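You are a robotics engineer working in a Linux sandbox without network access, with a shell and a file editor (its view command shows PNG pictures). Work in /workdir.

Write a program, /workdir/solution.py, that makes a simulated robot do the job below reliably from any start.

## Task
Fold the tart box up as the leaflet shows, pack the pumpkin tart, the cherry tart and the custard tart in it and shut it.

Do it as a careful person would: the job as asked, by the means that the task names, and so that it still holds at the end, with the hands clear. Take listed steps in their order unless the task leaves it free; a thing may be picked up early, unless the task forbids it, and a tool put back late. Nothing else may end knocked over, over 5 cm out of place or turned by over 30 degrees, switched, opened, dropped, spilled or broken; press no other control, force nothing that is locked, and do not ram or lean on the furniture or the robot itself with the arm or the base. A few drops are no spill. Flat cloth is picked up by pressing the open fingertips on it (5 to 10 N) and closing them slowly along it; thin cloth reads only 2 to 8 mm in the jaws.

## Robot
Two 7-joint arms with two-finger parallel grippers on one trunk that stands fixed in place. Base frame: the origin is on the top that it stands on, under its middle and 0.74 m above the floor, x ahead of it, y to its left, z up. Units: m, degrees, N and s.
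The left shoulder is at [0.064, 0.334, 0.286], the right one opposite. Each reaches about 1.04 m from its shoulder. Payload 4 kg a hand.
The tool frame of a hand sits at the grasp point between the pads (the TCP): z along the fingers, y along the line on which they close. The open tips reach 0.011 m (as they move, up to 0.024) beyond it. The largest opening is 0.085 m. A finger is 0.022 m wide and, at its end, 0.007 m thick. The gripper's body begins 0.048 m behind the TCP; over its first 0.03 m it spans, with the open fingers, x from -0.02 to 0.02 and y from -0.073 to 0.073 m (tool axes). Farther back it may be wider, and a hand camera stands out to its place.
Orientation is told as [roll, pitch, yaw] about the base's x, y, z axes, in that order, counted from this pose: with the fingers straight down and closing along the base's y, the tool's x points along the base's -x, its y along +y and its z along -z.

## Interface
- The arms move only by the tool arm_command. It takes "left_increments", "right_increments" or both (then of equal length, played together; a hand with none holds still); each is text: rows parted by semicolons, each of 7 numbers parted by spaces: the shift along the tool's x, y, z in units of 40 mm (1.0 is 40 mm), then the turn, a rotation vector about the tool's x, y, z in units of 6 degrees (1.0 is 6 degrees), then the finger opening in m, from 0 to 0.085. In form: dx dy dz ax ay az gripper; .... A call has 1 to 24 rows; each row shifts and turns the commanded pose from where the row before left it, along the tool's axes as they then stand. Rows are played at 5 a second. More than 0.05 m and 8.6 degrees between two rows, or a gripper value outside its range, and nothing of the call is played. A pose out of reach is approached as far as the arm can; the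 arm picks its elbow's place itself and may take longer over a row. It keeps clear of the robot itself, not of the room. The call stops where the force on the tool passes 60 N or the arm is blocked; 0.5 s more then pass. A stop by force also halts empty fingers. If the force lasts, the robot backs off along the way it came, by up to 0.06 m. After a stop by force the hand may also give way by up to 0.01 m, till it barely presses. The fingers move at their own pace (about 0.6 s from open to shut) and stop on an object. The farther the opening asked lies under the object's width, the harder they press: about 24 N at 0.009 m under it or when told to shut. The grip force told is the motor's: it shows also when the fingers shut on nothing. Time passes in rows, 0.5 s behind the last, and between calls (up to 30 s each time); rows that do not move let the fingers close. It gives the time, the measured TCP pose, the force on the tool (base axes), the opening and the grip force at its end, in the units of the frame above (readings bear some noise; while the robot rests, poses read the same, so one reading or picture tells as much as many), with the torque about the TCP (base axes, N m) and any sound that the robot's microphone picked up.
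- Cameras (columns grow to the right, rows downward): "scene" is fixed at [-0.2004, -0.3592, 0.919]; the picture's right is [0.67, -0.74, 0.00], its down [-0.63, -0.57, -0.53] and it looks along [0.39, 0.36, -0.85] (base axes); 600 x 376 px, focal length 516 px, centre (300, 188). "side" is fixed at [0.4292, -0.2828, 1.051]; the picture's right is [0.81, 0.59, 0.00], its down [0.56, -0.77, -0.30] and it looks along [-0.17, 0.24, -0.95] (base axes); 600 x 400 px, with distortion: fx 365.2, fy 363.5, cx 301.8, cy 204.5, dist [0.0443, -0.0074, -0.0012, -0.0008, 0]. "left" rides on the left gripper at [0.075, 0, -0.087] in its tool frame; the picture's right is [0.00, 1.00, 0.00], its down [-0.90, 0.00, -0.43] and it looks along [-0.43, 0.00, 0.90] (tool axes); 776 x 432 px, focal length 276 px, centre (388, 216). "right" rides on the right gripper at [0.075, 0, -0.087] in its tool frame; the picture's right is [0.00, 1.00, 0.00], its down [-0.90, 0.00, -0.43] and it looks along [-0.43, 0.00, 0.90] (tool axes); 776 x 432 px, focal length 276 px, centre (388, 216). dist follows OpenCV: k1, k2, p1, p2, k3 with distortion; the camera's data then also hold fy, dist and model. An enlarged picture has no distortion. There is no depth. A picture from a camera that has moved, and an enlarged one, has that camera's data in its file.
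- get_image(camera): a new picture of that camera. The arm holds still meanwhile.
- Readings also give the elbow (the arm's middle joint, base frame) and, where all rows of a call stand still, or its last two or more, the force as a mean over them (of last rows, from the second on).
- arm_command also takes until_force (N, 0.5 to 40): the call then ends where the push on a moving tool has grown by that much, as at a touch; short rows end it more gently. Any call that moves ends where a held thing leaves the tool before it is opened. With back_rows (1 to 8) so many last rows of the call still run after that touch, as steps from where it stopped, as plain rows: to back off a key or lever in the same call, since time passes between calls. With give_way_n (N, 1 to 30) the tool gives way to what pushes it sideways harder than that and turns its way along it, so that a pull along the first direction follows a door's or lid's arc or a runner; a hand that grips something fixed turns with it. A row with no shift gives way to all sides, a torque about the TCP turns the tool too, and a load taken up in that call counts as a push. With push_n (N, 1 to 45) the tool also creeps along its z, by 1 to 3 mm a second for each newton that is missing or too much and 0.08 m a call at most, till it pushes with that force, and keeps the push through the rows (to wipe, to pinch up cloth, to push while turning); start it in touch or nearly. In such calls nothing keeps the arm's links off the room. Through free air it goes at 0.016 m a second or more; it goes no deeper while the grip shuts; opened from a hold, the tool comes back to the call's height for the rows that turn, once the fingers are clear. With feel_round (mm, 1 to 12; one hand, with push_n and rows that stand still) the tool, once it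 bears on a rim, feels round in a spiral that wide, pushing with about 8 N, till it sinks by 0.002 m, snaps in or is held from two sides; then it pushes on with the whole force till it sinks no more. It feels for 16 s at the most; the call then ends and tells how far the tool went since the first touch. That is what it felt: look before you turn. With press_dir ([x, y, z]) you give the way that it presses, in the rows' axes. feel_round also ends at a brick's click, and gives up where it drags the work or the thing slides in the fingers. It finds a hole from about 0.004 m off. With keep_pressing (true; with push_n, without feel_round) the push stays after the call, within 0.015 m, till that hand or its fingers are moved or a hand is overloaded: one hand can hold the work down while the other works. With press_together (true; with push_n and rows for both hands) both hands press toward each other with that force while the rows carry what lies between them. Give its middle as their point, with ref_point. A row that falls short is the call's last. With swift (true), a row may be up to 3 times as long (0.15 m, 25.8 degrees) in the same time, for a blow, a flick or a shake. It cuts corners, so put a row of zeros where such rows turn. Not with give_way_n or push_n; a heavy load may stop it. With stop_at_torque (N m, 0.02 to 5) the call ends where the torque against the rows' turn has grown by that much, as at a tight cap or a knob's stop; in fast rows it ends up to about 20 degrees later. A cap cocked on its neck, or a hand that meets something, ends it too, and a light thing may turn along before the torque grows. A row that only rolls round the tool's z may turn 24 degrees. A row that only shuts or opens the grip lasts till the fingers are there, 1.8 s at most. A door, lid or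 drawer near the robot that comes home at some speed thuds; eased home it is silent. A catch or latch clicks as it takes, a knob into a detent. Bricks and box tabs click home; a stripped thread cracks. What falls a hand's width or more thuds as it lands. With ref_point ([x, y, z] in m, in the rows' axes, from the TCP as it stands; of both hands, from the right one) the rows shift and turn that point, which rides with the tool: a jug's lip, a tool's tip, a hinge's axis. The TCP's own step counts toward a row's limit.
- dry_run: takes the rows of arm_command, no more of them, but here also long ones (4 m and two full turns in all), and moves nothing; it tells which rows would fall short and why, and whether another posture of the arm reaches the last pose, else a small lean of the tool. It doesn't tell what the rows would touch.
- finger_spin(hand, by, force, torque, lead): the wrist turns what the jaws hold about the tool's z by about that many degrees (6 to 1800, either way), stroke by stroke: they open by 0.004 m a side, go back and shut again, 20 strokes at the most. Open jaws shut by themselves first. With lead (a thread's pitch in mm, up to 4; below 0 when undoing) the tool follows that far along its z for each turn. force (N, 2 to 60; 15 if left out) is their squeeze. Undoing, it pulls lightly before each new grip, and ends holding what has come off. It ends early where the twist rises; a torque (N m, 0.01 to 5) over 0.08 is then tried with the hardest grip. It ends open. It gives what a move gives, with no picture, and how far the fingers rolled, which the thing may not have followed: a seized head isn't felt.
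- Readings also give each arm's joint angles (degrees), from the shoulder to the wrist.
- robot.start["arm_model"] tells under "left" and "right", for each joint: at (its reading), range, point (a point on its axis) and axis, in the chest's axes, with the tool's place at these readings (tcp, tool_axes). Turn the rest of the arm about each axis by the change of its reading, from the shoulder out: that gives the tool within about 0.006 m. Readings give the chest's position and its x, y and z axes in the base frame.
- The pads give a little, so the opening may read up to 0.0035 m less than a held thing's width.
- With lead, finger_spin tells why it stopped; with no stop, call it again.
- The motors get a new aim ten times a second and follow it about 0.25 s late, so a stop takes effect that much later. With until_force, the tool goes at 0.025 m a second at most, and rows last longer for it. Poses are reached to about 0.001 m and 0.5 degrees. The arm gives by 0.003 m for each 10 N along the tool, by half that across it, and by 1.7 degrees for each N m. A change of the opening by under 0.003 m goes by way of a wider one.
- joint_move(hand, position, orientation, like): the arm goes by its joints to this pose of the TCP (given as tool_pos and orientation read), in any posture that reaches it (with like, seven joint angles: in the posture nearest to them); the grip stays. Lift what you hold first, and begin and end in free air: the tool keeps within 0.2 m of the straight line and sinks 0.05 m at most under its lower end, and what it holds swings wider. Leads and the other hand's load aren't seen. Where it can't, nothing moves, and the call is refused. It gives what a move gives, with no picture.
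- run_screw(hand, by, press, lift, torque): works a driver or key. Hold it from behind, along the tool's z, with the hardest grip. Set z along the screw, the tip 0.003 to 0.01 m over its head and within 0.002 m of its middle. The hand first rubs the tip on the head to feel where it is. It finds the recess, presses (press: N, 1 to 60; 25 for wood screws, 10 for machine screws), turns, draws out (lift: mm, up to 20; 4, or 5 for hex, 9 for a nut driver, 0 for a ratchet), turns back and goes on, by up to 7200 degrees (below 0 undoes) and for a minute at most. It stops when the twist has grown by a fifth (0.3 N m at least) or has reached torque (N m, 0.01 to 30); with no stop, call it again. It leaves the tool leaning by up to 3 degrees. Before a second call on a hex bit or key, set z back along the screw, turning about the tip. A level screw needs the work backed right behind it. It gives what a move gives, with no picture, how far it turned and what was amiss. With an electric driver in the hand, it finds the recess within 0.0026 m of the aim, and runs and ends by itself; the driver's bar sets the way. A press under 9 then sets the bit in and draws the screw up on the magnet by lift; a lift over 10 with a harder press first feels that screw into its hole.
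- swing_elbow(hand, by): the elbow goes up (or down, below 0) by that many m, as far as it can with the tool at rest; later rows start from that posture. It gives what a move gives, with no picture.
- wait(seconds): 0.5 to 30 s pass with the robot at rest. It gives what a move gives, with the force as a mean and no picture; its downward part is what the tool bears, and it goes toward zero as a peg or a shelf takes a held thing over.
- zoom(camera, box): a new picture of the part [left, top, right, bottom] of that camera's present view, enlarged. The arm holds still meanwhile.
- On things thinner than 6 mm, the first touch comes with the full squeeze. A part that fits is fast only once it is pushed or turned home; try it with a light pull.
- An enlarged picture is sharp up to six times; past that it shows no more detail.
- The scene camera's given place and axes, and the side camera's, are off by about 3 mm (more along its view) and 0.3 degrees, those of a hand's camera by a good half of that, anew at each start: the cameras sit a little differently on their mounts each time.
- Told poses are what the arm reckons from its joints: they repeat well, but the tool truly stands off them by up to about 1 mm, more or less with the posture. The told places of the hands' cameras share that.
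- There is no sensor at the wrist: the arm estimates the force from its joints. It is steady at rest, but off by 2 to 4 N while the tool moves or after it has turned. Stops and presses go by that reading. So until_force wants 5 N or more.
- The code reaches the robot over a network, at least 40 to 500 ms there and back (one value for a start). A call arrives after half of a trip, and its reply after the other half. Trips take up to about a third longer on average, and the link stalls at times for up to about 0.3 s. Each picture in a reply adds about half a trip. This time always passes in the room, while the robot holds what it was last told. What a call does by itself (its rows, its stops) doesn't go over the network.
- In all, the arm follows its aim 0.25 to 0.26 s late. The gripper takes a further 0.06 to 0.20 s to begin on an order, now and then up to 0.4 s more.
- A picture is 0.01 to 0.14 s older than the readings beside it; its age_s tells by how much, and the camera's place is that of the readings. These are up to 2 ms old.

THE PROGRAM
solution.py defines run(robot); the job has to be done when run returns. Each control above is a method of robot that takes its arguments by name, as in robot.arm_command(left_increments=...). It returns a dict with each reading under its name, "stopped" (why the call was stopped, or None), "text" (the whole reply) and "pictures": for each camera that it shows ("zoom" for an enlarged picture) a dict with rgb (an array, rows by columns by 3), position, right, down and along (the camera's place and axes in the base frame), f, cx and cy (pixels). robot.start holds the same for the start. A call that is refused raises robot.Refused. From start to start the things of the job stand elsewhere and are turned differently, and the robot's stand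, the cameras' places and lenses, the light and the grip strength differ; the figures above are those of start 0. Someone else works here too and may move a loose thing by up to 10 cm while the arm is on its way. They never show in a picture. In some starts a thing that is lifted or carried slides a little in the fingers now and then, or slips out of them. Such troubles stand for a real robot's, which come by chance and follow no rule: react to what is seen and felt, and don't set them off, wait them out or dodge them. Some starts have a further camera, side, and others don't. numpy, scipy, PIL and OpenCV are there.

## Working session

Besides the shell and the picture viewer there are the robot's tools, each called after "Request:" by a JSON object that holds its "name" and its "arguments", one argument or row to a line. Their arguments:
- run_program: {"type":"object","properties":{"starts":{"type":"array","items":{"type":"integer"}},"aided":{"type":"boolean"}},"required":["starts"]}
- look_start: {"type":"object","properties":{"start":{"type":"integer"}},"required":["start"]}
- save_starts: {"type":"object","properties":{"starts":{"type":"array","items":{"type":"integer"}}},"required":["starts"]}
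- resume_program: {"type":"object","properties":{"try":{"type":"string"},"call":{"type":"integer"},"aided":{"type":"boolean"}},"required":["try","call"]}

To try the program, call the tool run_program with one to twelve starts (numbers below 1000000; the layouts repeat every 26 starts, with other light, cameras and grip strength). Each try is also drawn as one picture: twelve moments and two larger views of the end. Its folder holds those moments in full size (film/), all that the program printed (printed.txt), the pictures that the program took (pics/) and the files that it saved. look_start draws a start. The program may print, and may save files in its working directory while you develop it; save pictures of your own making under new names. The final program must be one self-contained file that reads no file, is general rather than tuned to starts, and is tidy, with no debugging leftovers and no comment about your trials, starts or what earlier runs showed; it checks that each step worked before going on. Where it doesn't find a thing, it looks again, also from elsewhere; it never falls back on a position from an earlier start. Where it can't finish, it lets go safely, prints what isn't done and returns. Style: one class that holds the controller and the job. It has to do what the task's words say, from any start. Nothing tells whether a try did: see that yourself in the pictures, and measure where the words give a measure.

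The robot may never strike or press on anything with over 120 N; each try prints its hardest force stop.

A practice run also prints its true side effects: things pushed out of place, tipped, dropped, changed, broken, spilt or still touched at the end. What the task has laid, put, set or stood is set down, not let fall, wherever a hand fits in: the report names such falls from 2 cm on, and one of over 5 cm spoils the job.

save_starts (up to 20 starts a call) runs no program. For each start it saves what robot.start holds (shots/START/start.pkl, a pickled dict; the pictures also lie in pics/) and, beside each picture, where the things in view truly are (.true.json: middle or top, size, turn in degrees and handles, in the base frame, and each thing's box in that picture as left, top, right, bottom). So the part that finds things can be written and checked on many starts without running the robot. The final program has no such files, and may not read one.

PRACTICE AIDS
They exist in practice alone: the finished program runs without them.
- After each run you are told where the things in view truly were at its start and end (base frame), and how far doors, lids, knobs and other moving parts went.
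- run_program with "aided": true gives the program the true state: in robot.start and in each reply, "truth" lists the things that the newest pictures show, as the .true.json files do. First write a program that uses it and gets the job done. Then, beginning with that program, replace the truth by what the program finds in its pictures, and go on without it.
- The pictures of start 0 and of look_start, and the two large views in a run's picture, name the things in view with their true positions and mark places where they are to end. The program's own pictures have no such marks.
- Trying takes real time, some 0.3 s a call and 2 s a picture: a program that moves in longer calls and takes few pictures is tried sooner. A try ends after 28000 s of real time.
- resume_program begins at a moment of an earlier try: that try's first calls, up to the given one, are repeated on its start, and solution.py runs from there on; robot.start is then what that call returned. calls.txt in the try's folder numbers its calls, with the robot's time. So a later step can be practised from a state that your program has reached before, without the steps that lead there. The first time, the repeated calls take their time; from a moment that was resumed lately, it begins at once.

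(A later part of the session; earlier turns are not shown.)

```bash
cd /workdir; cat src/f_job.py src/z_run.py
```

```text
    # ================================================================ moving the box

    def shift_box(self, hand, hold, route):
        """Drags the flat blank, or carries the box by a wall, along a route of poses."""
        route = np.column_stack([route[:, :2], np.unwrap(route[:, 2], period=360)])
        route[1:-1] = (route[:-2] + 2 * route[1:-1] + route[2:]) / 4
        places = [in_base(hold, pose) for pose in route]
        self.travel_alone(hand, [raised(places[0], 65)] + places)
        self.look()
        if self.distance(self.pose, route[0]) > 14:
            return False
        if hold.grip:
            self.play(hand, [raised(hold, 45), hold], 15)
            if self.set_grip(hand, 0) > 13:
                raise Trouble('the fingers did not shut on the wall')
            self.carry(hand, [place._replace(grip=0) for place in places[1:]], 18)
            self.set_grip(hand, hold.grip)
        else:
            self.hold_down(hand, hold, 16)
            self.move({hand: places[1:]}, 10, push_n=16)
        self.pose = route[-1]
        self.lift_hands(hand)
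        return self.look() < 14

    def carry(self, hand, places, step):
        """Moves a hand that holds something, and gives up if that leaves the fingers."""
        self.loaded = True
        self.move({hand: places}, step)
        self.loaded = False

    def make_room(self, steps):
        """Brings the box to where the first of the steps can be done: gives the hand, the way and its help."""
        step = steps[0]
        for _ in range(6):
            if step.name in self.stations and self.distance(self.pose, self.stations[step.name]) < 25:
                (slack,), ((hand, way, keys),) = self.best_ways(step, self.folds, self.pose[None])
                if slack > 0:
                    return HANDS[hand], step.ways[way], (step.ways[way].helps or [None])[keys]
            all(self.shift_box(*move) for move in self.plan_moves(steps)[1])
        raise Trouble('the box did not come to a place with room')

    # ================================================================ the steps

    def fold_steps(self, s):
        """The steps that fold the box up to its open lid, beginning with the side wall on side `s`."""
        return [self.side_step(s), self.side_step(-s),
                self.ear_step(s, 1), self.ear_step(-s, 1), self.ear_step(-s, -1), self.ear_step(s, -1),
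                self.front_step(), self.wing_step(s), self.wing_step(-s), self.flap_step(),
                self.back_step(), self.lid_step()]

    @staticmethod
    def holders(spots, facings, leans=((0, 0),)):
        """The key places, hover and touch, of each way to hold the card down."""
        places = [tips_at(*spot, CARD, facing, lean) for lean in leans for spot in spots for facing in facings]
        return [[raised(place, 70), place] for place in places]

    def check(self, least):
        """Lifts the hands and looks whether each crease has kept its least angle."""
        self.lift_hands(*HANDS)
        self.look(*least)
        return all(self.folds[name] >= angle for name, angle in least.items())

    @staticmethod
    def pusher(x, y, outward):
        """Places of a fingertip whose flat face pushes toward a crease, by its distance from it and its height."""
        return lambda u, z: tips_at(*((x, y) + (u + 11) * heading(outward)[:2]), z, outward)

    def raise_edge(self, hand, at, name, width, preload):
        """Lifts a flat panel by pressing on its edge, and brings the fingertip under it."""
        if self.folds[name] < 10:
            self.play(hand, [at(width + 6, 30), at(width + 6, 6)], 20)
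            table = self.feel_table(hand)
            arc = [at(width * np.cos(a) - preload * np.cos(1.5 * a), table + width * np.sin(a))
                   for a in np.radians([0, 0, 7, 14, 21, 28, 35, 42])]
            self.play(hand, [at(width - 2, table), at(width - preload + 4, table), *arc, at(0.8 * width, 0.6 * width)])
        self.play(hand, [at(width + 5, 0.5 * width), at(width + 5, 1.5), at(width, 1.5)], 20)

    def feel_table(self, hand):
        height = self.feel_down(hand, 12, 6)
        if height is not None and height > 2.2:
            raise Trouble('the fingertip did not land on the table')
        return 0.3 if height is None else height + 0.1

    def side_step(self, s):
        def fold(hand, at):
            self.raise_edge(hand, at, name, 41.2, 13)
            self.play(hand, [at(*p) for p in ((38, 2), (30, 8), (20, 16), (8, 22), (-5, 23), (-15, 21), (-23, 19))], 7)
            self.pause(15)
            self.play(hand, [at(-15, 25), at(20, 25), at(35, 35)], 15)
            self.folds[name] = 82.0
            return self.check({name: 74})

        name, outward, ways = ('side', s), 90 - 90 * s, []
        for y in (0, -40, 40):
            at = self.pusher(84 * s, y, outward)
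            helps = self.holders([(-58 * s, y)], outward + np.array([180, 120, 240]))
            ways.append(Way([at(47, 70), at(47, 0), at(-23, 19)], helps, at))
        return Step(f'the {SIDE_NAMES[s]} side wall', {name: 82.0}, ways, 45, fold)

    def ear_step(self, s, end):
        def at(facing, angle, gap=0.0, z=14.0):
            normal, along = heading(angle) * (s, end, 0), heading(angle + 90) * (s, end, 0)
            half = 11 * abs(normal @ heading(facing)) + 12 * abs(normal @ heading(facing + 90))
            hinge = np.array([s * (84 + 17 / np.tan(np.radians(max(self.folds['side', s], 76)))), end * 73.3, z])
            return tips_at(*(hinge + 30 * along + (half + CARD / 2 + gap) * normal), facing)

        def fold(hand, facing):
            again = self.folds[name] > 60
            start, peak = max(self.folds[name] - 15, -10), (158 if end < 0 else 166) + 4 * again
            self.play(hand, [at(facing, start, 10, 70), at(facing, start, 10),
                             *[at(facing, angle) for angle in np.linspace(start + 10, peak, 10)]], 20)
            self.pause(3 + 3 * again)
            self.play(hand, [at(facing, angle) for angle in (140, 115, 90, 75)])
            self.folds[name] = 90.0
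            return self.check({name: 82 if end < 0 else 88})

        name, outward = ('front ear' if end < 0 else 'back ear', s), bearing(np.array([s, end]))
        helps = self.holders([(-50 * s, -45 * end), (-50 * s, 35 * end), (45 * s, -45 * end)],
                             outward + np.array([180, 120, 240]))
        ways = [Way([at(facing, -10, 10, 70), at(facing, -10, 10), at(facing, 75), at(facing, 165)], helps, facing)
                for facing in outward + np.array([45, -45, 0, 90, -90])]
        return Step(f'the {SIDE_NAMES[s]} {name[0]}', {name: 90.0}, ways, 20, fold)

    def front_step(self):
        def fold(hand, detail):
            x, facing = detail
            at = self.pusher(x, 0, -90)
            self.play(hand, [at(170, 30), at(170, 6)], 20)
            table = self.feel_table(hand)
            self.play(hand, [at(164, table), at(156, table), at(156, table + 5), at(155, table + 12), at(153, 20),
                             at(150, 28), at(146, 36)], 8)
            self.play(hand, [at(139, 38), at(130, 36), at(122, 34), at(115, 34)], 10)
            self.play(hand, [at(74.5 + 51 * np.cos(a), 1.5 + 51 * np.sin(a))
                             for a in np.radians([48, 56, 66, 76, 88, 98, 108, 115, 120])])
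            # The fingers turn on the leaning wall, open astride it and squeeze the inner wall home.
            astride = [(-50, 46, 0), (-56, 47, 12), (-62, 47, 24), (-69, 47, 36), (-69, 47, 36), (-68, 41, 36),
                       (-63, 38, 36), (-61, 32, 36), (-61, 26, 36), (-63, 20, 32), (-63, 12, 32), (-63, 5, 32),
                       (-66, 5, 26), (-69, 5, 20)]
            self.play(hand, [tips_at(x, y, z, facing, grip=grip) for y, z, grip in astride])
            self.play(hand, [tips_at(x, y, 5, facing, grip=15)._replace(grip=0) for y in (-71, -72, -72, -72)])
            squeezed = self.measured(hand).grip < 12
            self.set_grip(hand, 30)
            self.play(hand, [tips_at(x, -72, 58, facing, grip=30), *[tips_at(x, -73, 54, facing)] * 4])
            if squeezed:
                self.feel_down(hand, 19, 25)
            self.folds.update(rolled)
            return self.check({'front': 84, 'inner': 80}) and squeezed

        rolled, ways = {'front': 89.0, 'rim': 82.0, 'inner': 97.0}, []
        for s in (1, -1):
            at, helps = self.pusher(-10 * s, 0, -90), self.holders([(25 * s, 50)], (90, 40, 140), [(0, 0.2)])
            ways += [Way([at(170, 70), at(170, 0), at(49, 46), tips_at(-10 * s, -50, 46, facing),
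                          tips_at(-10 * s, -61, 9, facing, grip=36)], helps, (-10 * s, facing)) for facing in (0, 180)]
        return Step('the front wall', rolled, ways, 45, fold)

    def wing_step(self, s):
        def fold(hand, at):
            self.raise_edge(hand, at, name, 32.7, 13)
            self.play(hand, [at(*p) for p in ((26, 2), (22, 5.5), (18, 9.5), (14, 13), (4, 17), (-5, 18))], 12)
            self.play(hand, [at(-8, 20), at(25, 22), at(30, 35)])
            self.folds[name] = 50.0
            return self.check({name: 38})

        name, outward, at = ('wing', s), 90 - 90 * s, self.pusher(79.6 * s, 200, 90 - 90 * s)
        helps = self.holders([(-55 * s, 200)], outward + np.array([180, 120, 240]))
        return Step(f'the {SIDE_NAMES[s]} wing', {name: 50.0}, [Way([at(39, 70), at(39, 0), at(-8, 18)], helps, at)],
                    45, fold)

    def flap_step(self):
        def fold(hand, at):
            self.raise_edge(hand, at, 'flap', 32.7, 14)
            self.play(hand, [at(*p) for p in ((26, 2), (22, 5.5), (18, 9.5), (14, 13), (4, 17), (-6, 18), (-13, 17),
                                              (-19, 14), (-27, 12), (-31, 8), (-31, 6))], 12)
            self.pause(8)
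            self.play(hand, [at(-21, 20), at(25, 22)])
            self.folds['flap'] = 103.0
            return self.check({'flap': 96})

        at = self.pusher(0, 260.3, 90)
        helps = self.holders([(0, 140)], (-90, 0, 180), [(0, -0.12), (0, -0.25)])
        return Step('the flap', {'flap': 103.0}, [Way([at(39, 70), at(39, 0), at(-31, 9)], helps, at)], 45, fold)

    def back_step(self):
        def pinch(facing, back, lid, grip=0.0, off=0.0):
            tilt = np.radians(back + lid + 8)
            y, z = lid_point(back, lid, 142.9) + (9 + off) * np.array([-np.sin(tilt), np.cos(tilt)])
            return tips_at(0, y, z, facing, (0, -np.tan(tilt)))._replace(grip=grip)

        def under(angle, drop):
            return at(76.5 + 181 * np.cos(np.radians(angle)), 1.5 + 181 * np.sin(np.radians(angle)) - drop)

        def fold(hand, facing):
            # Pulling the lid up by its flap, kept straight, breaks the back wall's crease and not the lid's.
            self.play(hand, [pinch(facing, 0, 0, 30, 50), pinch(facing, 0, 0, 30)], 20)
            self.set_grip(hand, 0)
            self.play(hand, [pinch(facing, *p) for p in [(2, 2), (8, 4), (15, 4), (22, 4), (29, 4), *[(35, 4)] * 6,
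                                                         (24, 3), (14, 0)]])
            self.set_grip(hand, 30)
            self.play(hand, [pinch(facing, 14, 0, 30, 45), at(272, 100), at(272, 40)])
            self.play(hand, [at(272, 8), at(260, 8), *[under(angle, 24) for angle in (10, 13, 17, 22, 30, 40)]], 20)
            self.play(hand, [*[under(angle, 26) for angle in (50, 60, 70, 80)], at(*top)], 30)
            self.pause(3)
            self.play(hand, [under(70, 26), under(50, 26), at(240, 120), at(240, 170)])
            self.folds.update(raised_folds)
            return self.check({'back': 22})

        at, top, raised_folds = self.pusher(0, 0, 90), lid_point(76, 22, 144.4) - np.array([0, 28]), {
            'back': 38.0, 'lid': 8.0}
        helps = self.holders([(0, -18), (0, -40)], (0, 180, -90), [(0, -0.3), (0, -0.45)])
        ways = [Way([pinch(facing, 0, 0, 30, 60), pinch(facing, 0, 0, 30), pinch(facing, 35, 4), at(272, 100),
                     at(272, 8), at(*top)], helps, facing) for facing in (0, 180)]
        return Step('the back wall', raised_folds, ways, 30, fold)

    def lid_step(self):
        def behind(back, lid, gap=0.0):
            y, z = lid_point(back, lid, 120)
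            return at(y + gap, z)

        def fold(hand, stop):
            back, lid = self.folds['back'], self.folds['lid']
            self.play(OTHER[hand], [raised(stop, 60), stop, stop._replace(point=stop.point + (0, 10, 0))], 20)
            self.play(hand, [behind(back, lid, 45), *[behind(*p) for p in (
                (back, lid), (58, 18), (68, 22), (78, 28), (88, 35), (90, 43), (90, 50))]], 30)
            self.pause(12)
            self.play(hand, [*[behind(*p) for p in ((85, 38), (70, 28), (52, 18))], at(175, 150), at(185, 215)])
            self.play(OTHER[hand], [stop._replace(point=stop.point - (0, 5, 0))])
            self.folds.update(creased)
            return self.check({'back': 40, 'lid': 18})

        at, creased = self.pusher(0, 0, 90), {'back': 47.0, 'lid': 25.0}
        stop = tips_at(0, -100, 15, -90, (0, -0.3))
        way = Way([at(250, 170), behind(38, 8, 45), behind(78, 28), behind(90, 50)], [[raised(stop, 60), stop]], stop)
        return Step('the lid', creased, [way], 0, fold)

    def grasps(self, hand, tart, lean):
        """The base-frame places in which a hand can take a tart, each with its slack."""
        places = [tips_at(*tart[:2], tart[2] - TART_TOP + 8, facing, lean * heading(facing)[:2], 72)
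                  for facing in range(0, 360, 20)]
        slack = np.minimum(self.joint_slack(hand, stacked(places))[0],
                           self.hand_slack(hand, raised(stacked(places), 50)))
        return places, slack

    def tart_step(self, name):
        def pack(hand, detail):
            self.take_tart(hand, name, *detail)
            return self.set_tart(hand, name, detail[1])

        (x, y, facing), ways = TART_SLOTS[name], []
        for lean in (0, 0.2, -0.2, 0.4, -0.4):
            hands = {hand: min(self.grasps(hand, self.tarts[name], lean)[1].max() + 8, 25 - 25 * abs(lean))
                     if name in self.tarts else 25 for hand in HANDS}
            slots = [tips_at(x, y, CARD + 3, way, lean * heading(way)[:2], 53) for way in (facing, facing + 180)]
            ways += [Way([raised(slot, 48), raised(slot, 3)], (), (lean, slot), hands) for slot in slots]
        return Step(f'the {name} tart', {}, ways, 0, pack)

    def take_tart(self, hand, name, lean, slot):
        for _ in range(4):
            places, slack = self.grasps(hand, self.tarts[name], lean)
            slack = np.minimum(slack, self.off_card(stacked(places)) + 6)
            if slack.max() < 0:
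                raise Trouble('the tart cannot be taken this way')
            spins = [abs(wrap(bearing(place.axes[:, 0]) - bearing(slot.axes[:, 0]) - self.pose[2])) for place in places]
            grasp = places[np.argmax(np.minimum(slack, 20) - np.array(spins) / 30 - 100 * (slack < 0))]
            self.travel_alone(hand, [raised(grasp, 70), grasp, in_base(slot, self.pose)])
            shift = self.look_for_tart(hand, name)
            if np.linalg.norm(shift) < 12:
                break
        else:
            raise Trouble('the tart was not where it had been seen')
        grasp = grasp._replace(point=grasp.point + shift)
        self.move({hand: [raised(grasp, 40), raised(grasp, 14)]}, 15)
        height = self.feel_down(hand, 36, 7)
        if height is None or height > self.tarts[name][2] - 5:
            raise Trouble('the fingers did not come down beside the tart')
        self.move({hand: [raised(self.aim[hand], 3 + tip_length(53) - tip_length(72))]})
        if not 50 < self.set_grip(hand, TART_GRIP) < 57:
            raise Trouble('the fingers did not shut on the tart')

    def look_for_tart(self, hand, name):
        """Finds a tart again, from farther off if need be; gives its shift."""
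        before = self.tarts[name]
        found = self.find_tarts([self.snap(hand)], [name], before, 140)
        if not found:
            found = self.find_tarts(self.survey(), [name]) or self.find_tarts([self.view_of(before)], [name])
            if not found:
                raise Trouble(f'the {name} tart was not found')
            self.tarts.update(found)
            return np.full(3, np.inf)
        self.tarts.update(found)
        return self.tarts[name] - before

    def set_tart(self, hand, name, slot):
        slot = slot._replace(grip=TART_GRIP)
        start = raised(self.aim[hand], 54 - fingertips(self.aim[hand])[2])
        path = self.leg(hand, start, in_base(raised(slot, 48), self.pose), self.aim[OTHER[hand]])
        if path is None:
            raise Trouble('the tart has no clear path')
        self.carry(hand, path, 30)
        self.play(hand, [raised(slot, 14)], 15)
        held = self.measured(hand).grip > 50
        self.feel_down(hand, 14, 6)
        self.set_grip(hand, 62)
        self.lift_hands(hand, height=90)
        self.tarts[name] = placed(fingertips(slot) * (1, 1, 0) + UP * (CARD + TART_TOP), self.pose)
        self.look()
        self.look_for_tart(hand, name)
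        if held and np.linalg.norm((in_box(self.tarts[name], self.pose) - fingertips(slot))[:2]) < 10:
            del self.tarts[name]
            return True
        return False

    def tuck_step(self):
        def at(s, x, back, lid, inward=27.0, roll=0.2, up=0.0):
            y, z = lid_point(back, lid, 130, inward)
            return tips_at(s * (x + 11), y - 12 * roll, z - 12 + up, 90 - 90 * s, (0.06 * s, roll))

        def tuck(hand, s):
            def both(rows, step):
                self.move({side: [in_base(at(sign, *row), self.pose) for row in rows]
                           for side, sign in ((hand, s), (OTHER[hand], -s))}, step)

            back, lid = self.folds['back'], self.folds['lid']
            both([(118, back, lid, 23, 0.2, 50), (118, back, lid, 23), (104, back, lid, 23),
                  *[(x, back, lid, inward) for x, inward in ((98, 24), (92, 25), (86, 26), (81, 27), (76, 27))]], 40)
            both([(76, b, l, 27, roll) for b, l, roll in (
                (back + 3, lid + 10, 0.05), (back + 12, lid + 17, -0.1), (back + 24, lid + 21, -0.2), (86, 50, -0.2),
                (90, 57, -0.2), (90, 64, -0.2), (90, 66, -0.1), (90, 70, 0))], 20)
            both([(84, 90, 70, 27, 0), (104, 90, 70, 27, 0), (104, 90, 70, 27, 0, 70)], 40)
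            self.folds.update(tucked)
            return self.check({'lid': 55, ('wing', 1): 80, ('wing', -1): 80})

        tucked = {'back': 90.0, 'lid': 66.0, ('wing', 1): 88.0, ('wing', -1): 88.0}
        keys = {s: [at(s, 118, 47, 25, 23, 0.2, 50), at(s, 118, 47, 25, 23), at(s, 76, 47, 25),
                    at(s, 76, 71, 46, 27, -0.2), at(s, 76, 90, 64, 27, -0.2), at(s, 104, 90, 70, 27, 0)]
                for s in (1, -1)}
        return Step('the wings', tucked, [Way(keys[s], [keys[-s]], s) for s in (1, -1)], 0, tuck)

    def shut_step(self):
        def shut(hand, place):
            self.play(hand, [raised(place, 61)])
            self.feel_down(hand, 61, 15)
            self.pause(5)
            self.lift_hands(hand, height=130)
            self.folds['lid'] = 91.0
            self.pause(3)
            return self.check({'lid': 88})

        places = [tips_at(0, -35, 39, facing) for facing in range(0, 360, 45)]
        return Step('the lid shut', {'lid': 91.0}, [Way([raised(place, 95), place], (), place) for place in places],
                    0, shut)

    # ================================================================ the job

    def attempt(self, steps):
        """One attempt at the first of the steps; tells whether it worked."""
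        step = steps[0]
        hand, way, keys = self.make_room(steps)
        if keys:
            self.travel({hand: in_base(way.keys[0], self.pose), OTHER[hand]: in_base(keys[0], self.pose)})
            if self.look() > 12:
                raise Trouble('the box has been moved')
        if step.force:
            self.hold_down(OTHER[hand], keys[-1], step.force)
            if self.look() > 12:
                raise Trouble('the box has been moved')
        elif not keys and 'tart' not in step.name:
            self.travel_alone(hand, [in_base(key, self.pose) for key in way.keys])
            if self.look() > 12:
                raise Trouble('the box has been moved')
        return step.method(hand, way.detail)

    def withdraw(self):
        """Lets go and lifts both hands clear."""
        self.loaded = False
        self.lift_hands(*HANDS)

    def run(self):
        self.take_stock()
        side = min((1, -1), key=lambda s: self.plan_moves(self.fold_steps(s)[:2])[0])
        self.stations = {}
        steps = self.fold_steps(side) + [self.tart_step(name) for name in TARTS] + [self.tuck_step(), self.shut_step()]
        while steps:
            for _ in range(4):
                try:
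                    if self.attempt(steps):
                        break
                except Trouble as trouble:
                    print(f'{steps[0].name}: {trouble}')
                    self.withdraw()
                    self.look(*steps[0].folds)
            else:
                print('Not done:', ', '.join(step.name for step in steps))
                break
            steps.pop(0)
        self.lift_hands(*HANDS, height=200)


def run(robot):
    TartBoxPacker(robot).run()
```

```bash
cd /workdir; cat src/d_see.py
```

```text
    # ================================================================ pictures

    def snap(self, hand):
        """A picture from a hand's camera, with the robot's own parts masked."""
        return self.to_view(hand, self.call('get_image', camera=hand)['pictures'][hand])

    def to_view(self, hand, picture):
        colour = cv2.cvtColor(np.asarray(picture['rgb'], np.float32) / 255, cv2.COLOR_RGB2Lab)
        view = View(hand, colour, None, np.array(picture['position']) * 1000,
                    np.array([picture['right'], picture['down'], picture['along']], float),
                    float(picture['f']), np.array([picture['cx'], picture['cy']]) - 0.5)
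        return view._replace(clear=self.not_robot(view))

    def not_robot(self, view):
        """The mask of the pixels that show no part of the robot."""
        rows, columns = view.colour.shape[:2]
        v, u = np.mgrid[1.5:rows:4, 1.5:columns:4]
        rays = unit(np.dstack([u - view.centre[0], v - view.centre[1], np.full_like(u, view.focal)]) @ view.axes)
        hidden = np.zeros(u.shape, bool)
        rods = [(np.array(a, float), np.array(b, float), radius) for a, b, radius in MAST]
        for hand in HANDS:
            place, shoulder = self.measured(hand), self.shoulder[hand]
            elbow, wrist = self.reading(hand, 'elbow') * 1000, place.point - place.axes[:, 2] * WRIST
            rods += [(shoulder * (1, 1, 0), shoulder, 50), (shoulder, elbow, 52), (elbow, wrist, 48)]
            blocks = hand_blocks(place.grip)
            if hand == view.hand:
                blocks = blocks[:-2]
            else:
                rods.append((wrist, place.point - place.axes[:, 2] * 140, 50))
            start, slope = (view.origin - place.point) @ place.axes, 1 / (rays @ place.axes + 1e-9)
            for low, high in blocks:
                one, two = (low - start) * slope, (high - start) * slope
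                hidden |= np.maximum(np.minimum(one, two).max(-1), 0) < np.maximum(one, two).min(-1)
        for a, b, radius in rods:
            hidden |= segment_gap(view.origin, view.origin + rays * 1500, a, b) < radius
        hidden = cv2.dilate(hidden.astype(np.uint8), np.ones((3, 3), np.uint8))
        return 1 - cv2.resize(hidden, (columns, rows), interpolation=cv2.INTER_NEAREST)

    def camera(self, view):
        """The camera's place and axes, corrected by what is known of its mounting error."""
        error = self.mount_error[6 * HANDS.index(view.hand):][:6]
        axes = Rotation.from_rotvec(np.radians(error[3:])).as_matrix() @ view.axes
        return view.origin - error[:3] @ axes, axes

    def project(self, view, points):
        origin, axes = self.camera(view)
        seen = (points - origin) @ axes.T
        return view.centre + view.focal * seen[..., :2] / np.maximum(seen[..., 2:], 1.0)

    @staticmethod
    def sample(image, pixels):
        """The image's values at sub-pixel places; zero outside it."""
        flat = np.clip(pixels, -9, 9999).reshape(len(pixels), -1, 2).astype(np.float32)
        values = cv2.remap(image, flat, None, cv2.INTER_LINEAR)
        return values.reshape(pixels.shape[:-1] + image.shape[2:])

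    def from_above(self, view, image, height, corner=MAP_CORNER, cell=MAP_CELL, shape=MAP_SHAPE):
        """An image of this view laid onto the level plane at this height, and where it is valid."""
        origin, axes = self.camera(view)
        lens = np.array([[view.focal, 0, view.centre[0]], [0, view.focal, view.centre[1]], [0, 0, 1]])
        plane = np.column_stack([[0, cell, 0], [cell, 0, 0], np.array([*corner, height]) - origin])
        warp = lens @ axes @ plane
        laid, valid = (cv2.warpPerspective(one, warp, shape[::-1], flags=cv2.INTER_LINEAR | cv2.WARP_INVERSE_MAP)
                       for one in (image, view.clear))
        in_front = np.add.outer(warp[2, 1] * np.arange(shape[0]), warp[2, 0] * np.arange(shape[1])) + warp[2, 2] > 30
        return laid, cv2.erode(valid * in_front, np.ones((3, 3), np.uint8)).astype(np.float32)

    # ================================================================ seeing the box

    def edges_in(self, view, pose, folds):
        """The card's edge samples that this view shows."""
        frames = list(panel_frames(folds).values())
        spin, shift = (np.array([frame[i] for frame in frames]) for i in (0, 1))
        origin, axes = self.camera(view)
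        eyes = np.einsum('pji,pj->pi', spin, in_box(origin, pose) - shift)
        inner_face = eyes[EDGE_PANEL, 2] > CARD / 2
        bend = np.array([folds[name] for name in CREASES] + [0.0])[EDGE_CREASE]
        corner = CARD / 2 * np.tan(np.radians(np.clip(bend, 0, 100)) / 2) * np.where(inner_face, -1, 0.7)
        flat = EDGE_POINT + EDGE_NORMAL * corner[:, None] + np.outer(inner_face, UP * CARD)
        sight = unit(eyes[EDGE_PANEL] - flat)
        cut_face = (EDGE_CREASE < 0) & ((sight * EDGE_NORMAL).sum(1) > 0.05)
        shown = cut_face | (((EDGE_CREASE < 0) | (bend > 40)) & (np.abs(sight[:, 2]) > 0.15))
        spins = spin[EDGE_PANEL]
        points = np.einsum('nij,nj->ni', spins, flat) + shift[EDGE_PANEL]
        normals = np.einsum('nij,nj->ni', spins, EDGE_NORMAL)
        for index, (_, corners) in enumerate(PANELS.values()):
            target = (points - np.where(cut_face, 0.0, 2.5)[:, None] * normals - shift[index]) @ spin[index]
            share = (CARD / 2 - eyes[index, 2]) / (target[:, 2] - eyes[index, 2] + 1e-9)
            crossing = eyes[index] + (target - eyes[index]) * share[:, None]
            shown &= (EDGE_PANEL == index) | (share < 0) | (share > 1) | (outside_by(corners, crossing) > 1.0)
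        through = spins[:, :, 2] * np.where(inner_face, -CARD, CARD)[:, None] * cut_face[:, None]
        pixel, along, out, back = (self.project(view, placed(points + step, pose))
                                   for step in (0, np.cross(normals, spins[:, :, 2]), normals + through, through))
        across = unit((along - pixel)[:, ::-1] * (1, -1))
        across *= np.sign((across * (out - pixel)).sum(1, keepdims=True))
        for offset in (-4, 4):
            shown &= self.sample(view.clear, pixel + offset * across) > 0
        points = placed(points, pose)
        scale = view.focal / np.maximum((points - origin) @ axes[2], 1.0)
        band = ((back - pixel) * across).sum(1)
        return Edges(np.flatnonzero(shown), *(one[shown] for one in (points, pixel, across, scale, band)))

    def edge_strength(self, view, edges, reach):
        """Pixel offsets across each edge, and how much the picture looks like that edge at each."""
        count = int(np.ceil(2 * np.clip(reach * np.median(edges.scale), 1.0, 40)))
        width = np.clip(np.round(2 * edges.band), 3, 24).astype(int)[:, None]
        steps = (np.arange(-count - 4, count + width.max() + 4) + 0.5) / 2
        tangent = edges.across[:, ::-1] * (1, -1) * edges.scale[:, None]
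        line = edges.pixel[:, None] + steps[None, :, None] * edges.across[:, None]
        profile = sum(self.sample(view.colour, line + slide * tangent[:, None]) for slide in (-2, -1, 0, 1, 2)) / 5
        total = np.pad(np.cumsum(profile, 1), ((0, 0), (1, 0), (0, 0)))
        rows, at = np.arange(len(width))[:, None], np.arange(2 * count + 1)[None] + 4
        inside, band, beyond = ((total[rows, end] - total[rows, start]) / (end - start)[..., None]
                                for start, end in ((at - 3, at), (at, at + width), (at + width, at + width + 3)))
        paleness = np.array([1.0, -1.0, 0.0])
        dark_band = (inside - band) @ paleness + 0.5 * np.clip((beyond - band) @ paleness, 0, None)
        step = np.linalg.norm((inside - band) * (0.7, 1.4, 1.4), axis=-1)
        contrast = np.where(edges.band[:, None] > 0.8, np.clip(dark_band, 0, None), step)
        strength = contrast / (contrast + 12) * (0.25 + 0.75 * self.cardness(view.hand, inside))
        return np.arange(-count, count + 1) / 2, strength

    def cardness(self, hand, colour):
        """How much a colour is the card's, whatever the brightness."""
        tint = colour[..., 1:] / (colour[..., :1] + 16)
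        return np.exp(-(((tint - self.card_tint[hand]) / (0.09, 0.13)) ** 2).sum(-1))

    def match_edges(self, view, edges, reach):
        """For each edge the pixel offset at which it is seen, and the strength there."""
        offsets, strength = self.edge_strength(view, edges, reach)
        span = np.maximum(reach * edges.scale, 1.5)[:, None]
        best = np.argmax((strength * np.exp(-0.5 * (offsets / span) ** 2))[:, 1:-1], 1) + 1
        left, peak, right = (strength[np.arange(len(best)), best + i] for i in (-1, 0, 1))
        nudge = np.clip((right - left) / np.maximum(2 * (2 * peak - left - right), 1e-4), -1, 1)
        return offsets[best] + nudge / 2, peak

    def fit_box(self, views, pose, folds, slack, reaches, learn=False):
        """Fits the box pose, its folds (within `slack`) and the cameras' mounting errors to the views.

        Returns the pose, the folds, the share of edges that agree, and the pose's uncertainty in mm.
        """
        creases, mounts = slice(3, 3 + len(CREASES)), slice(3 + len(CREASES), 15 + len(CREASES))
        size = mounts.stop + 3 * len(views)
        known_error, pose = self.mount_error.copy(), np.array(pose, float)
        start = np.r_[pose, [folds[name] for name in CREASES], known_error, np.zeros(3 * len(views))]
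        spread = np.r_[30, 30, 10, [slack[name] for name in CREASES], np.full(12, np.inf), [0.5] * 3 * len(views)]
        prior = np.diag(1 / spread ** 2)
        prior[mounts, mounts] = self.mount_information
        state = start.copy()
        for reach in reaches:
            information, pull, agree, count = prior.copy(), prior @ (start - state), 0.0, 0
            frames = panel_frames(folds)
            pivots = placed([frames[n][0] @ CREASE_LINES[n][0] + frames[n][1] for n in CREASES], pose)
            hinges = np.array([frames[n][0] @ CREASE_LINES[n][1] for n in CREASES]) @ turn(UP, pose[2]).T
            for number, view in enumerate(views):
                own = slice(mounts.stop + 3 * number, mounts.stop + 3 * number + 3)
                view = view._replace(origin=view.origin - state[own])
                edges = self.edges_in(view, pose, folds)
                if len(edges.index) < 10:
                    continue
                offset, strength = self.match_edges(view, edges, reach)
                origin, axes = self.camera(view)
                seen = (edges.point - origin) @ axes.T
                # The edge's shift in mm for a shift of its point, in the camera's and in the base's axes.
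                lens = np.column_stack([edges.across, -(edges.across * seen[:, :2]).sum(1) / seen[:, 2]])
                base = lens @ axes
                slope = np.zeros((len(offset), size))
                slope[:, :2], slope[:, own] = base[:, :2], base
                slope[:, 2] = np.radians(np.cross(edges.point - pose * (1, 1, 0), base)[:, 2])
                slope[:, creases] = CARRIES[EDGE_PANEL[edges.index]] * np.radians(
                    (np.cross(hinges, edges.point[:, None] - pivots) * base[:, None]).sum(-1))
                first = mounts.start + 6 * HANDS.index(view.hand)
                slope[:, first:first + 6] = np.hstack([lens, np.radians(np.cross(seen, lens))])
                miss = offset / edges.scale
                noise = 0.6 + 0.7 / edges.scale
                weight = (np.clip(strength / 0.35, 0, 1) ** 2 * np.where(EDGE_CREASE[edges.index] < 0, 1.0, 0.25)
                          / (1 + (miss / (0.3 * reach + 0.3 / edges.scale)) ** 2) ** 2 / noise ** 2 / 2)
                information += slope.T @ (slope * weight[:, None])
                pull += slope.T @ (weight * miss)
                cut = EDGE_CREASE[edges.index] < 0
                agree += (cut & (strength > 0.15) & (np.abs(miss) < 0.6 + 0.6 / edges.scale)).sum()
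                count += cut.sum()
            state += np.linalg.solve(information, pull)
            pose, folds = state[:3].copy(), dict(zip(CREASES, state[creases]))
            self.mount_error = state[mounts].copy()
        covariance = np.linalg.inv(information)
        agreement = agree / max(count, 60)
        if learn and agreement > 0.55:
            self.mount_information = np.linalg.inv(covariance[mounts, mounts])
        else:
            self.mount_error = known_error
        doubt = np.sqrt(covariance[0, 0] + covariance[1, 1] + covariance[2, 2] * np.radians(120) ** 2)
        return pose, folds, agreement, doubt

    def scan_folds(self, views, pose, folds, ranges):
        """The folds with the named creases set to those of their angles at which the edges show best."""
        moving = CARRIES[:, [CREASES.index(name) for name in ranges]].any(1)
        best = (-1.0, folds)
        for angles in itertools.product(*ranges.values()):
            trial, total, count = {**folds, **dict(zip(ranges, angles))}, 0.0, 0
            for view in views:
                edges = self.edges_in(view, pose, trial)
                keep = moving[EDGE_PANEL[edges.index]] & (EDGE_CREASE[edges.index] < 0)
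                if keep.any():
                    total += self.edge_strength(view, Edges(*(one[keep] for one in edges)), 1.6)[1].max(1).sum()
                    count += keep.sum()
            best = max(best, (total / (count + 8), trial), key=lambda pair: pair[0])
        return best[1], best[0]

    def search_box(self, views, folds, centre, half, yaws):
        """The likeliest poses of the box, folded like this, within `half` of `centre`."""
        cut = EDGE_CREASE < 0
        frames = list(panel_frames(folds).values())
        spin, shift = (np.array([frame[i] for frame in frames])[EDGE_PANEL[cut]] for i in (0, 1))
        points = np.einsum('nij,nj->ni', spin, EDGE_POINT[cut] + UP * CARD / 2) + shift
        tangents = np.einsum('nij,nj->ni', spin, np.cross(EDGE_NORMAL[cut], UP))
        level = np.abs(tangents[:, 2]) < 0.3
        return self.sweep(views, points[level], bearing(tangents[level]) + 90, centre, half, yaws)

    def sweep(self, views, points, normals, centre, half, yaws):
        """The poses at which a shape's level edges (points, bearings of their normals) show best."""
        cell, bins = 2.0, 8
        margin = np.linalg.norm(points[:, :2], axis=1).max() + 10
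        levels, level_of = np.unique(np.round((points[:, 2] - 2) / 8) * 8 + 2, return_inverse=True)
        corner = np.asarray(centre, float) - half - margin
        shape = tuple(2 * np.ceil((np.asarray(half) + margin) / cell).astype(int))
        maps = []
        for level in levels:
            total, seen = np.zeros((bins, shape[0] // 2, shape[1] // 2), np.float32), 0.6
            for view in views:
                laid, valid = self.from_above(view, view.colour, level, corner, cell, shape)
                laid = cv2.GaussianBlur(laid, (0, 0), 0.8) * np.float32([0.7, 1.4, 1.4])
                dx, dy = np.gradient(laid, axis=(0, 1))
                xx, xy, yy = ((p * q).sum(-1) for p, q in ((dx, dx), (dx, dy), (dy, dy)))
                for k, angle in enumerate(np.arange(bins) * 2 * np.pi / bins):
                    aligned = ((xx - yy) * np.cos(angle) + 2 * xy * np.sin(angle)) / (xx + yy + 6) * valid
                    total[k] += cv2.dilate(aligned.astype(np.float32), np.ones((3, 3), np.uint8))[::2, ::2]
                seen = seen + valid[::2, ::2]
            maps.append(total / seen)
        rows, columns = (np.asarray(half) / cell).astype(int)
        scores = np.zeros((len(yaws), rows, columns), np.float32)
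        for score, yaw in zip(scores, yaws):
            cells = np.round((placed(points, (margin, margin, yaw))[:, :2]) / (2 * cell)).astype(int)
            kinds = np.round((normals + yaw) * bins / 180).astype(int) % bins
            for (row, column), kind, level in zip(cells, kinds, level_of):
                score += maps[level][kind, row:row + rows, column:column + columns]
        peaks = np.argwhere(scores == ndimage.maximum_filter(scores, 7))
        peaks = peaks[np.argsort(-scores[tuple(peaks.T)])[:4]]
        return [np.array([*(corner + margin + 2 * cell * peak[1:]), yaws[peak[0]]]) for peak in peaks]

    def learn_tint(self, views, pose):
        """Takes the card's tint for each camera from the flat blank."""
        spots = placed([(x, y, CARD) for x in range(-70, 71, 20) for y in range(-150, 280, 20)], pose)
        for hand in HANDS:
            colours = np.vstack([self.sample(view.colour, pixels)[self.sample(view.clear, pixels) > 0]
                                 for view in views if view.hand == hand for pixels in [self.project(view, spots)]])
            if len(colours) > 30:
                self.card_tint[hand] = np.median(colours[:, 1:] / (colours[:, :1] + 16), 0)

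    # ================================================================ seeing the room and the tarts

    def agreement_at(self, views, height, corner=MAP_CORNER, cell=MAP_CELL, shape=MAP_SHAPE):
        """How well the views' textures agree on a level plane: high where a surface truly lies there."""
        textures, seen = [], 0
        for view in views:
            laid, valid = self.from_above(view, np.log(cv2.GaussianBlur(view.colour[..., 0], (0, 0), 0.9) + 10),
                                          height, corner, cell, shape)
            valid = cv2.erode(valid, np.ones((5, 5), np.uint8))
            fine = laid - cv2.GaussianBlur(laid, (0, 0), 2.5)
            textures.append(valid * fine / np.sqrt(cv2.blur(fine * fine, (7, 7)) + 0.005 ** 2))
            seen = seen + valid
        pairs = sum(textures) ** 2 - sum(one * one for one in textures)
        return cv2.blur(pairs, (9, 9)) / (cv2.blur(seen * (seen - 1), (9, 9)) + 0.8)


    def board_points(self):
        return [] if self.board is None else placed(BOARD_POINTS, self.board)

    def chart_table(self, views):
        """Maps the table top and the open air beyond its edges; all else counts as standing in the way."""
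        corner, cell = np.array([-1200.0, -1600.0]), 8.0
        floor = cv2.GaussianBlur(self.agreement_at(views, -TABLE_HEIGHT, corner, cell, (400, 400)), (0, 0), 4)
        air = np.zeros(MAP_SHAPE, bool)
        for view in views:
            below = view.origin + (MAP_POINTS - view.origin) * (1 + TABLE_HEIGHT / view.origin[2])
            air |= self.from_above(view, view.clear, 0)[1] * self.sample(
                floor, (below[..., :2] - corner)[..., ::-1] / cell) > 0.15
        table = cv2.GaussianBlur(self.agreement_at(views, 0), (0, 0), 2) > 0.22
        known = [*placed(card_points(self.folds, filled=True), self.pose), *self.board_points()]
        table |= near_points(known, 30) | near_points([(0, 0, 0), *self.shoulder.values()], 115)
        free = signed_distance(signed_distance(table | air, MAP_CELL) > -14, MAP_CELL) > 14
        gaps, _ = ndimage.label(~free)
        free |= np.bincount(gaps.ravel())[gaps] * MAP_CELL ** 2 < 6000
        self.free = signed_distance(free, MAP_CELL) > 10
        beyond = signed_distance(signed_distance(air & ~table, MAP_CELL) > 15, MAP_CELL) > -15
        self.table = signed_distance(free & ~beyond, MAP_CELL) - 25

    def chart_room(self):
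        """Maps how far each point over the table lies from everything that is in the way."""
        cell = 2 * MAP_CELL
        points = MAP_POINTS[::2, ::2, None] + np.outer(np.arange(0, 400, cell), UP)
        x, y, z = np.moveaxis(points, -1, 0)
        overhead = (z > 290) & (x > 0) & (x + np.abs(y) < 620) & (np.abs(y) < 370)
        low = near_points(self.board_points(), 8) | near_points(self.tarts.values(), TART_RADIUS)
        free = (self.free[::2, ::2, None] | overhead) & ~(low[::2, ::2, None] & (z <= 30))
        near = (x < 140) & (z >= 12)
        for a, b, radius in [*MAST, *((shoulder * (1, 1, 0), shoulder, 48) for shoulder in self.shoulder.values())]:
            free[near] &= segment_gap(points[near], points[near], np.array(a), np.array(b)) > radius
        self.room = signed_distance(free, cell)

    def spot_tarts(self, view, centre, half, height):
        """The tarts that a view shows near a point, taken to have their tops at this height: name, place, score."""
        cell, corner = 1.5, np.asarray(centre[:2]) - half - 36
        shape = tuple(np.broadcast_to(2 * (np.asarray(half) + 36) / cell, 2).astype(int))
        laid, valid = self.from_above(view, view.colour, height, corner, cell, shape)
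        tint = cv2.GaussianBlur(laid[..., 1:] / (laid[..., :1] + 16), (0, 0), 1.0)
        marks = np.dstack([tint[..., 0], tint[..., 1] - 2 * tint[..., 0]])
        rays = heading(np.arange(0, 360, 22.5))[:, :2] / cell

        def ring(image, radius):
            return np.array([cv2.warpAffine(image, np.float32([[1, 0, -dy], [0, 1, -dx]]), shape[::-1])
                             for dx, dy in rays * radius])

        seen = ring(valid, 19) * ring(valid, 26) > 0.99
        contrast = np.arctan((ring(marks, 19) - ring(marks, 26)) / 0.2) * seen[..., None]
        score = np.sort(contrast, 0)[2:9].mean(0).max(-1) * (seen.sum(0) >= 13)
        spotted = []
        for peak in np.argwhere((score > 0.55) & (score == ndimage.maximum_filter(score, 21))):
            patch = tuple(slice(max(at - 6, 0), at + 7) for at in peak)
            middle = np.array([part.start for part in patch]) + ndimage.center_of_mass(
                (score[patch] - 0.7 * score[tuple(peak)]).clip(0))
            filling = self.sample(tint, np.vstack([middle + rays * radius for radius in (6, 12, 17)])[:, ::-1])
            colour = np.median(filling, 0)
            blotchy = np.median(np.linalg.norm(filling - colour, axis=1)) / np.linalg.norm(colour)
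            for name, (low, high, depth) in FILLINGS.items():
                merit = score[tuple(peak)] - blotchy / 2
                if low < bearing(colour) < high and np.linalg.norm(colour) > depth and merit > 0.55:
                    spotted.append((name, np.array([*(corner + cell * middle), height]), merit))
        return spotted
```

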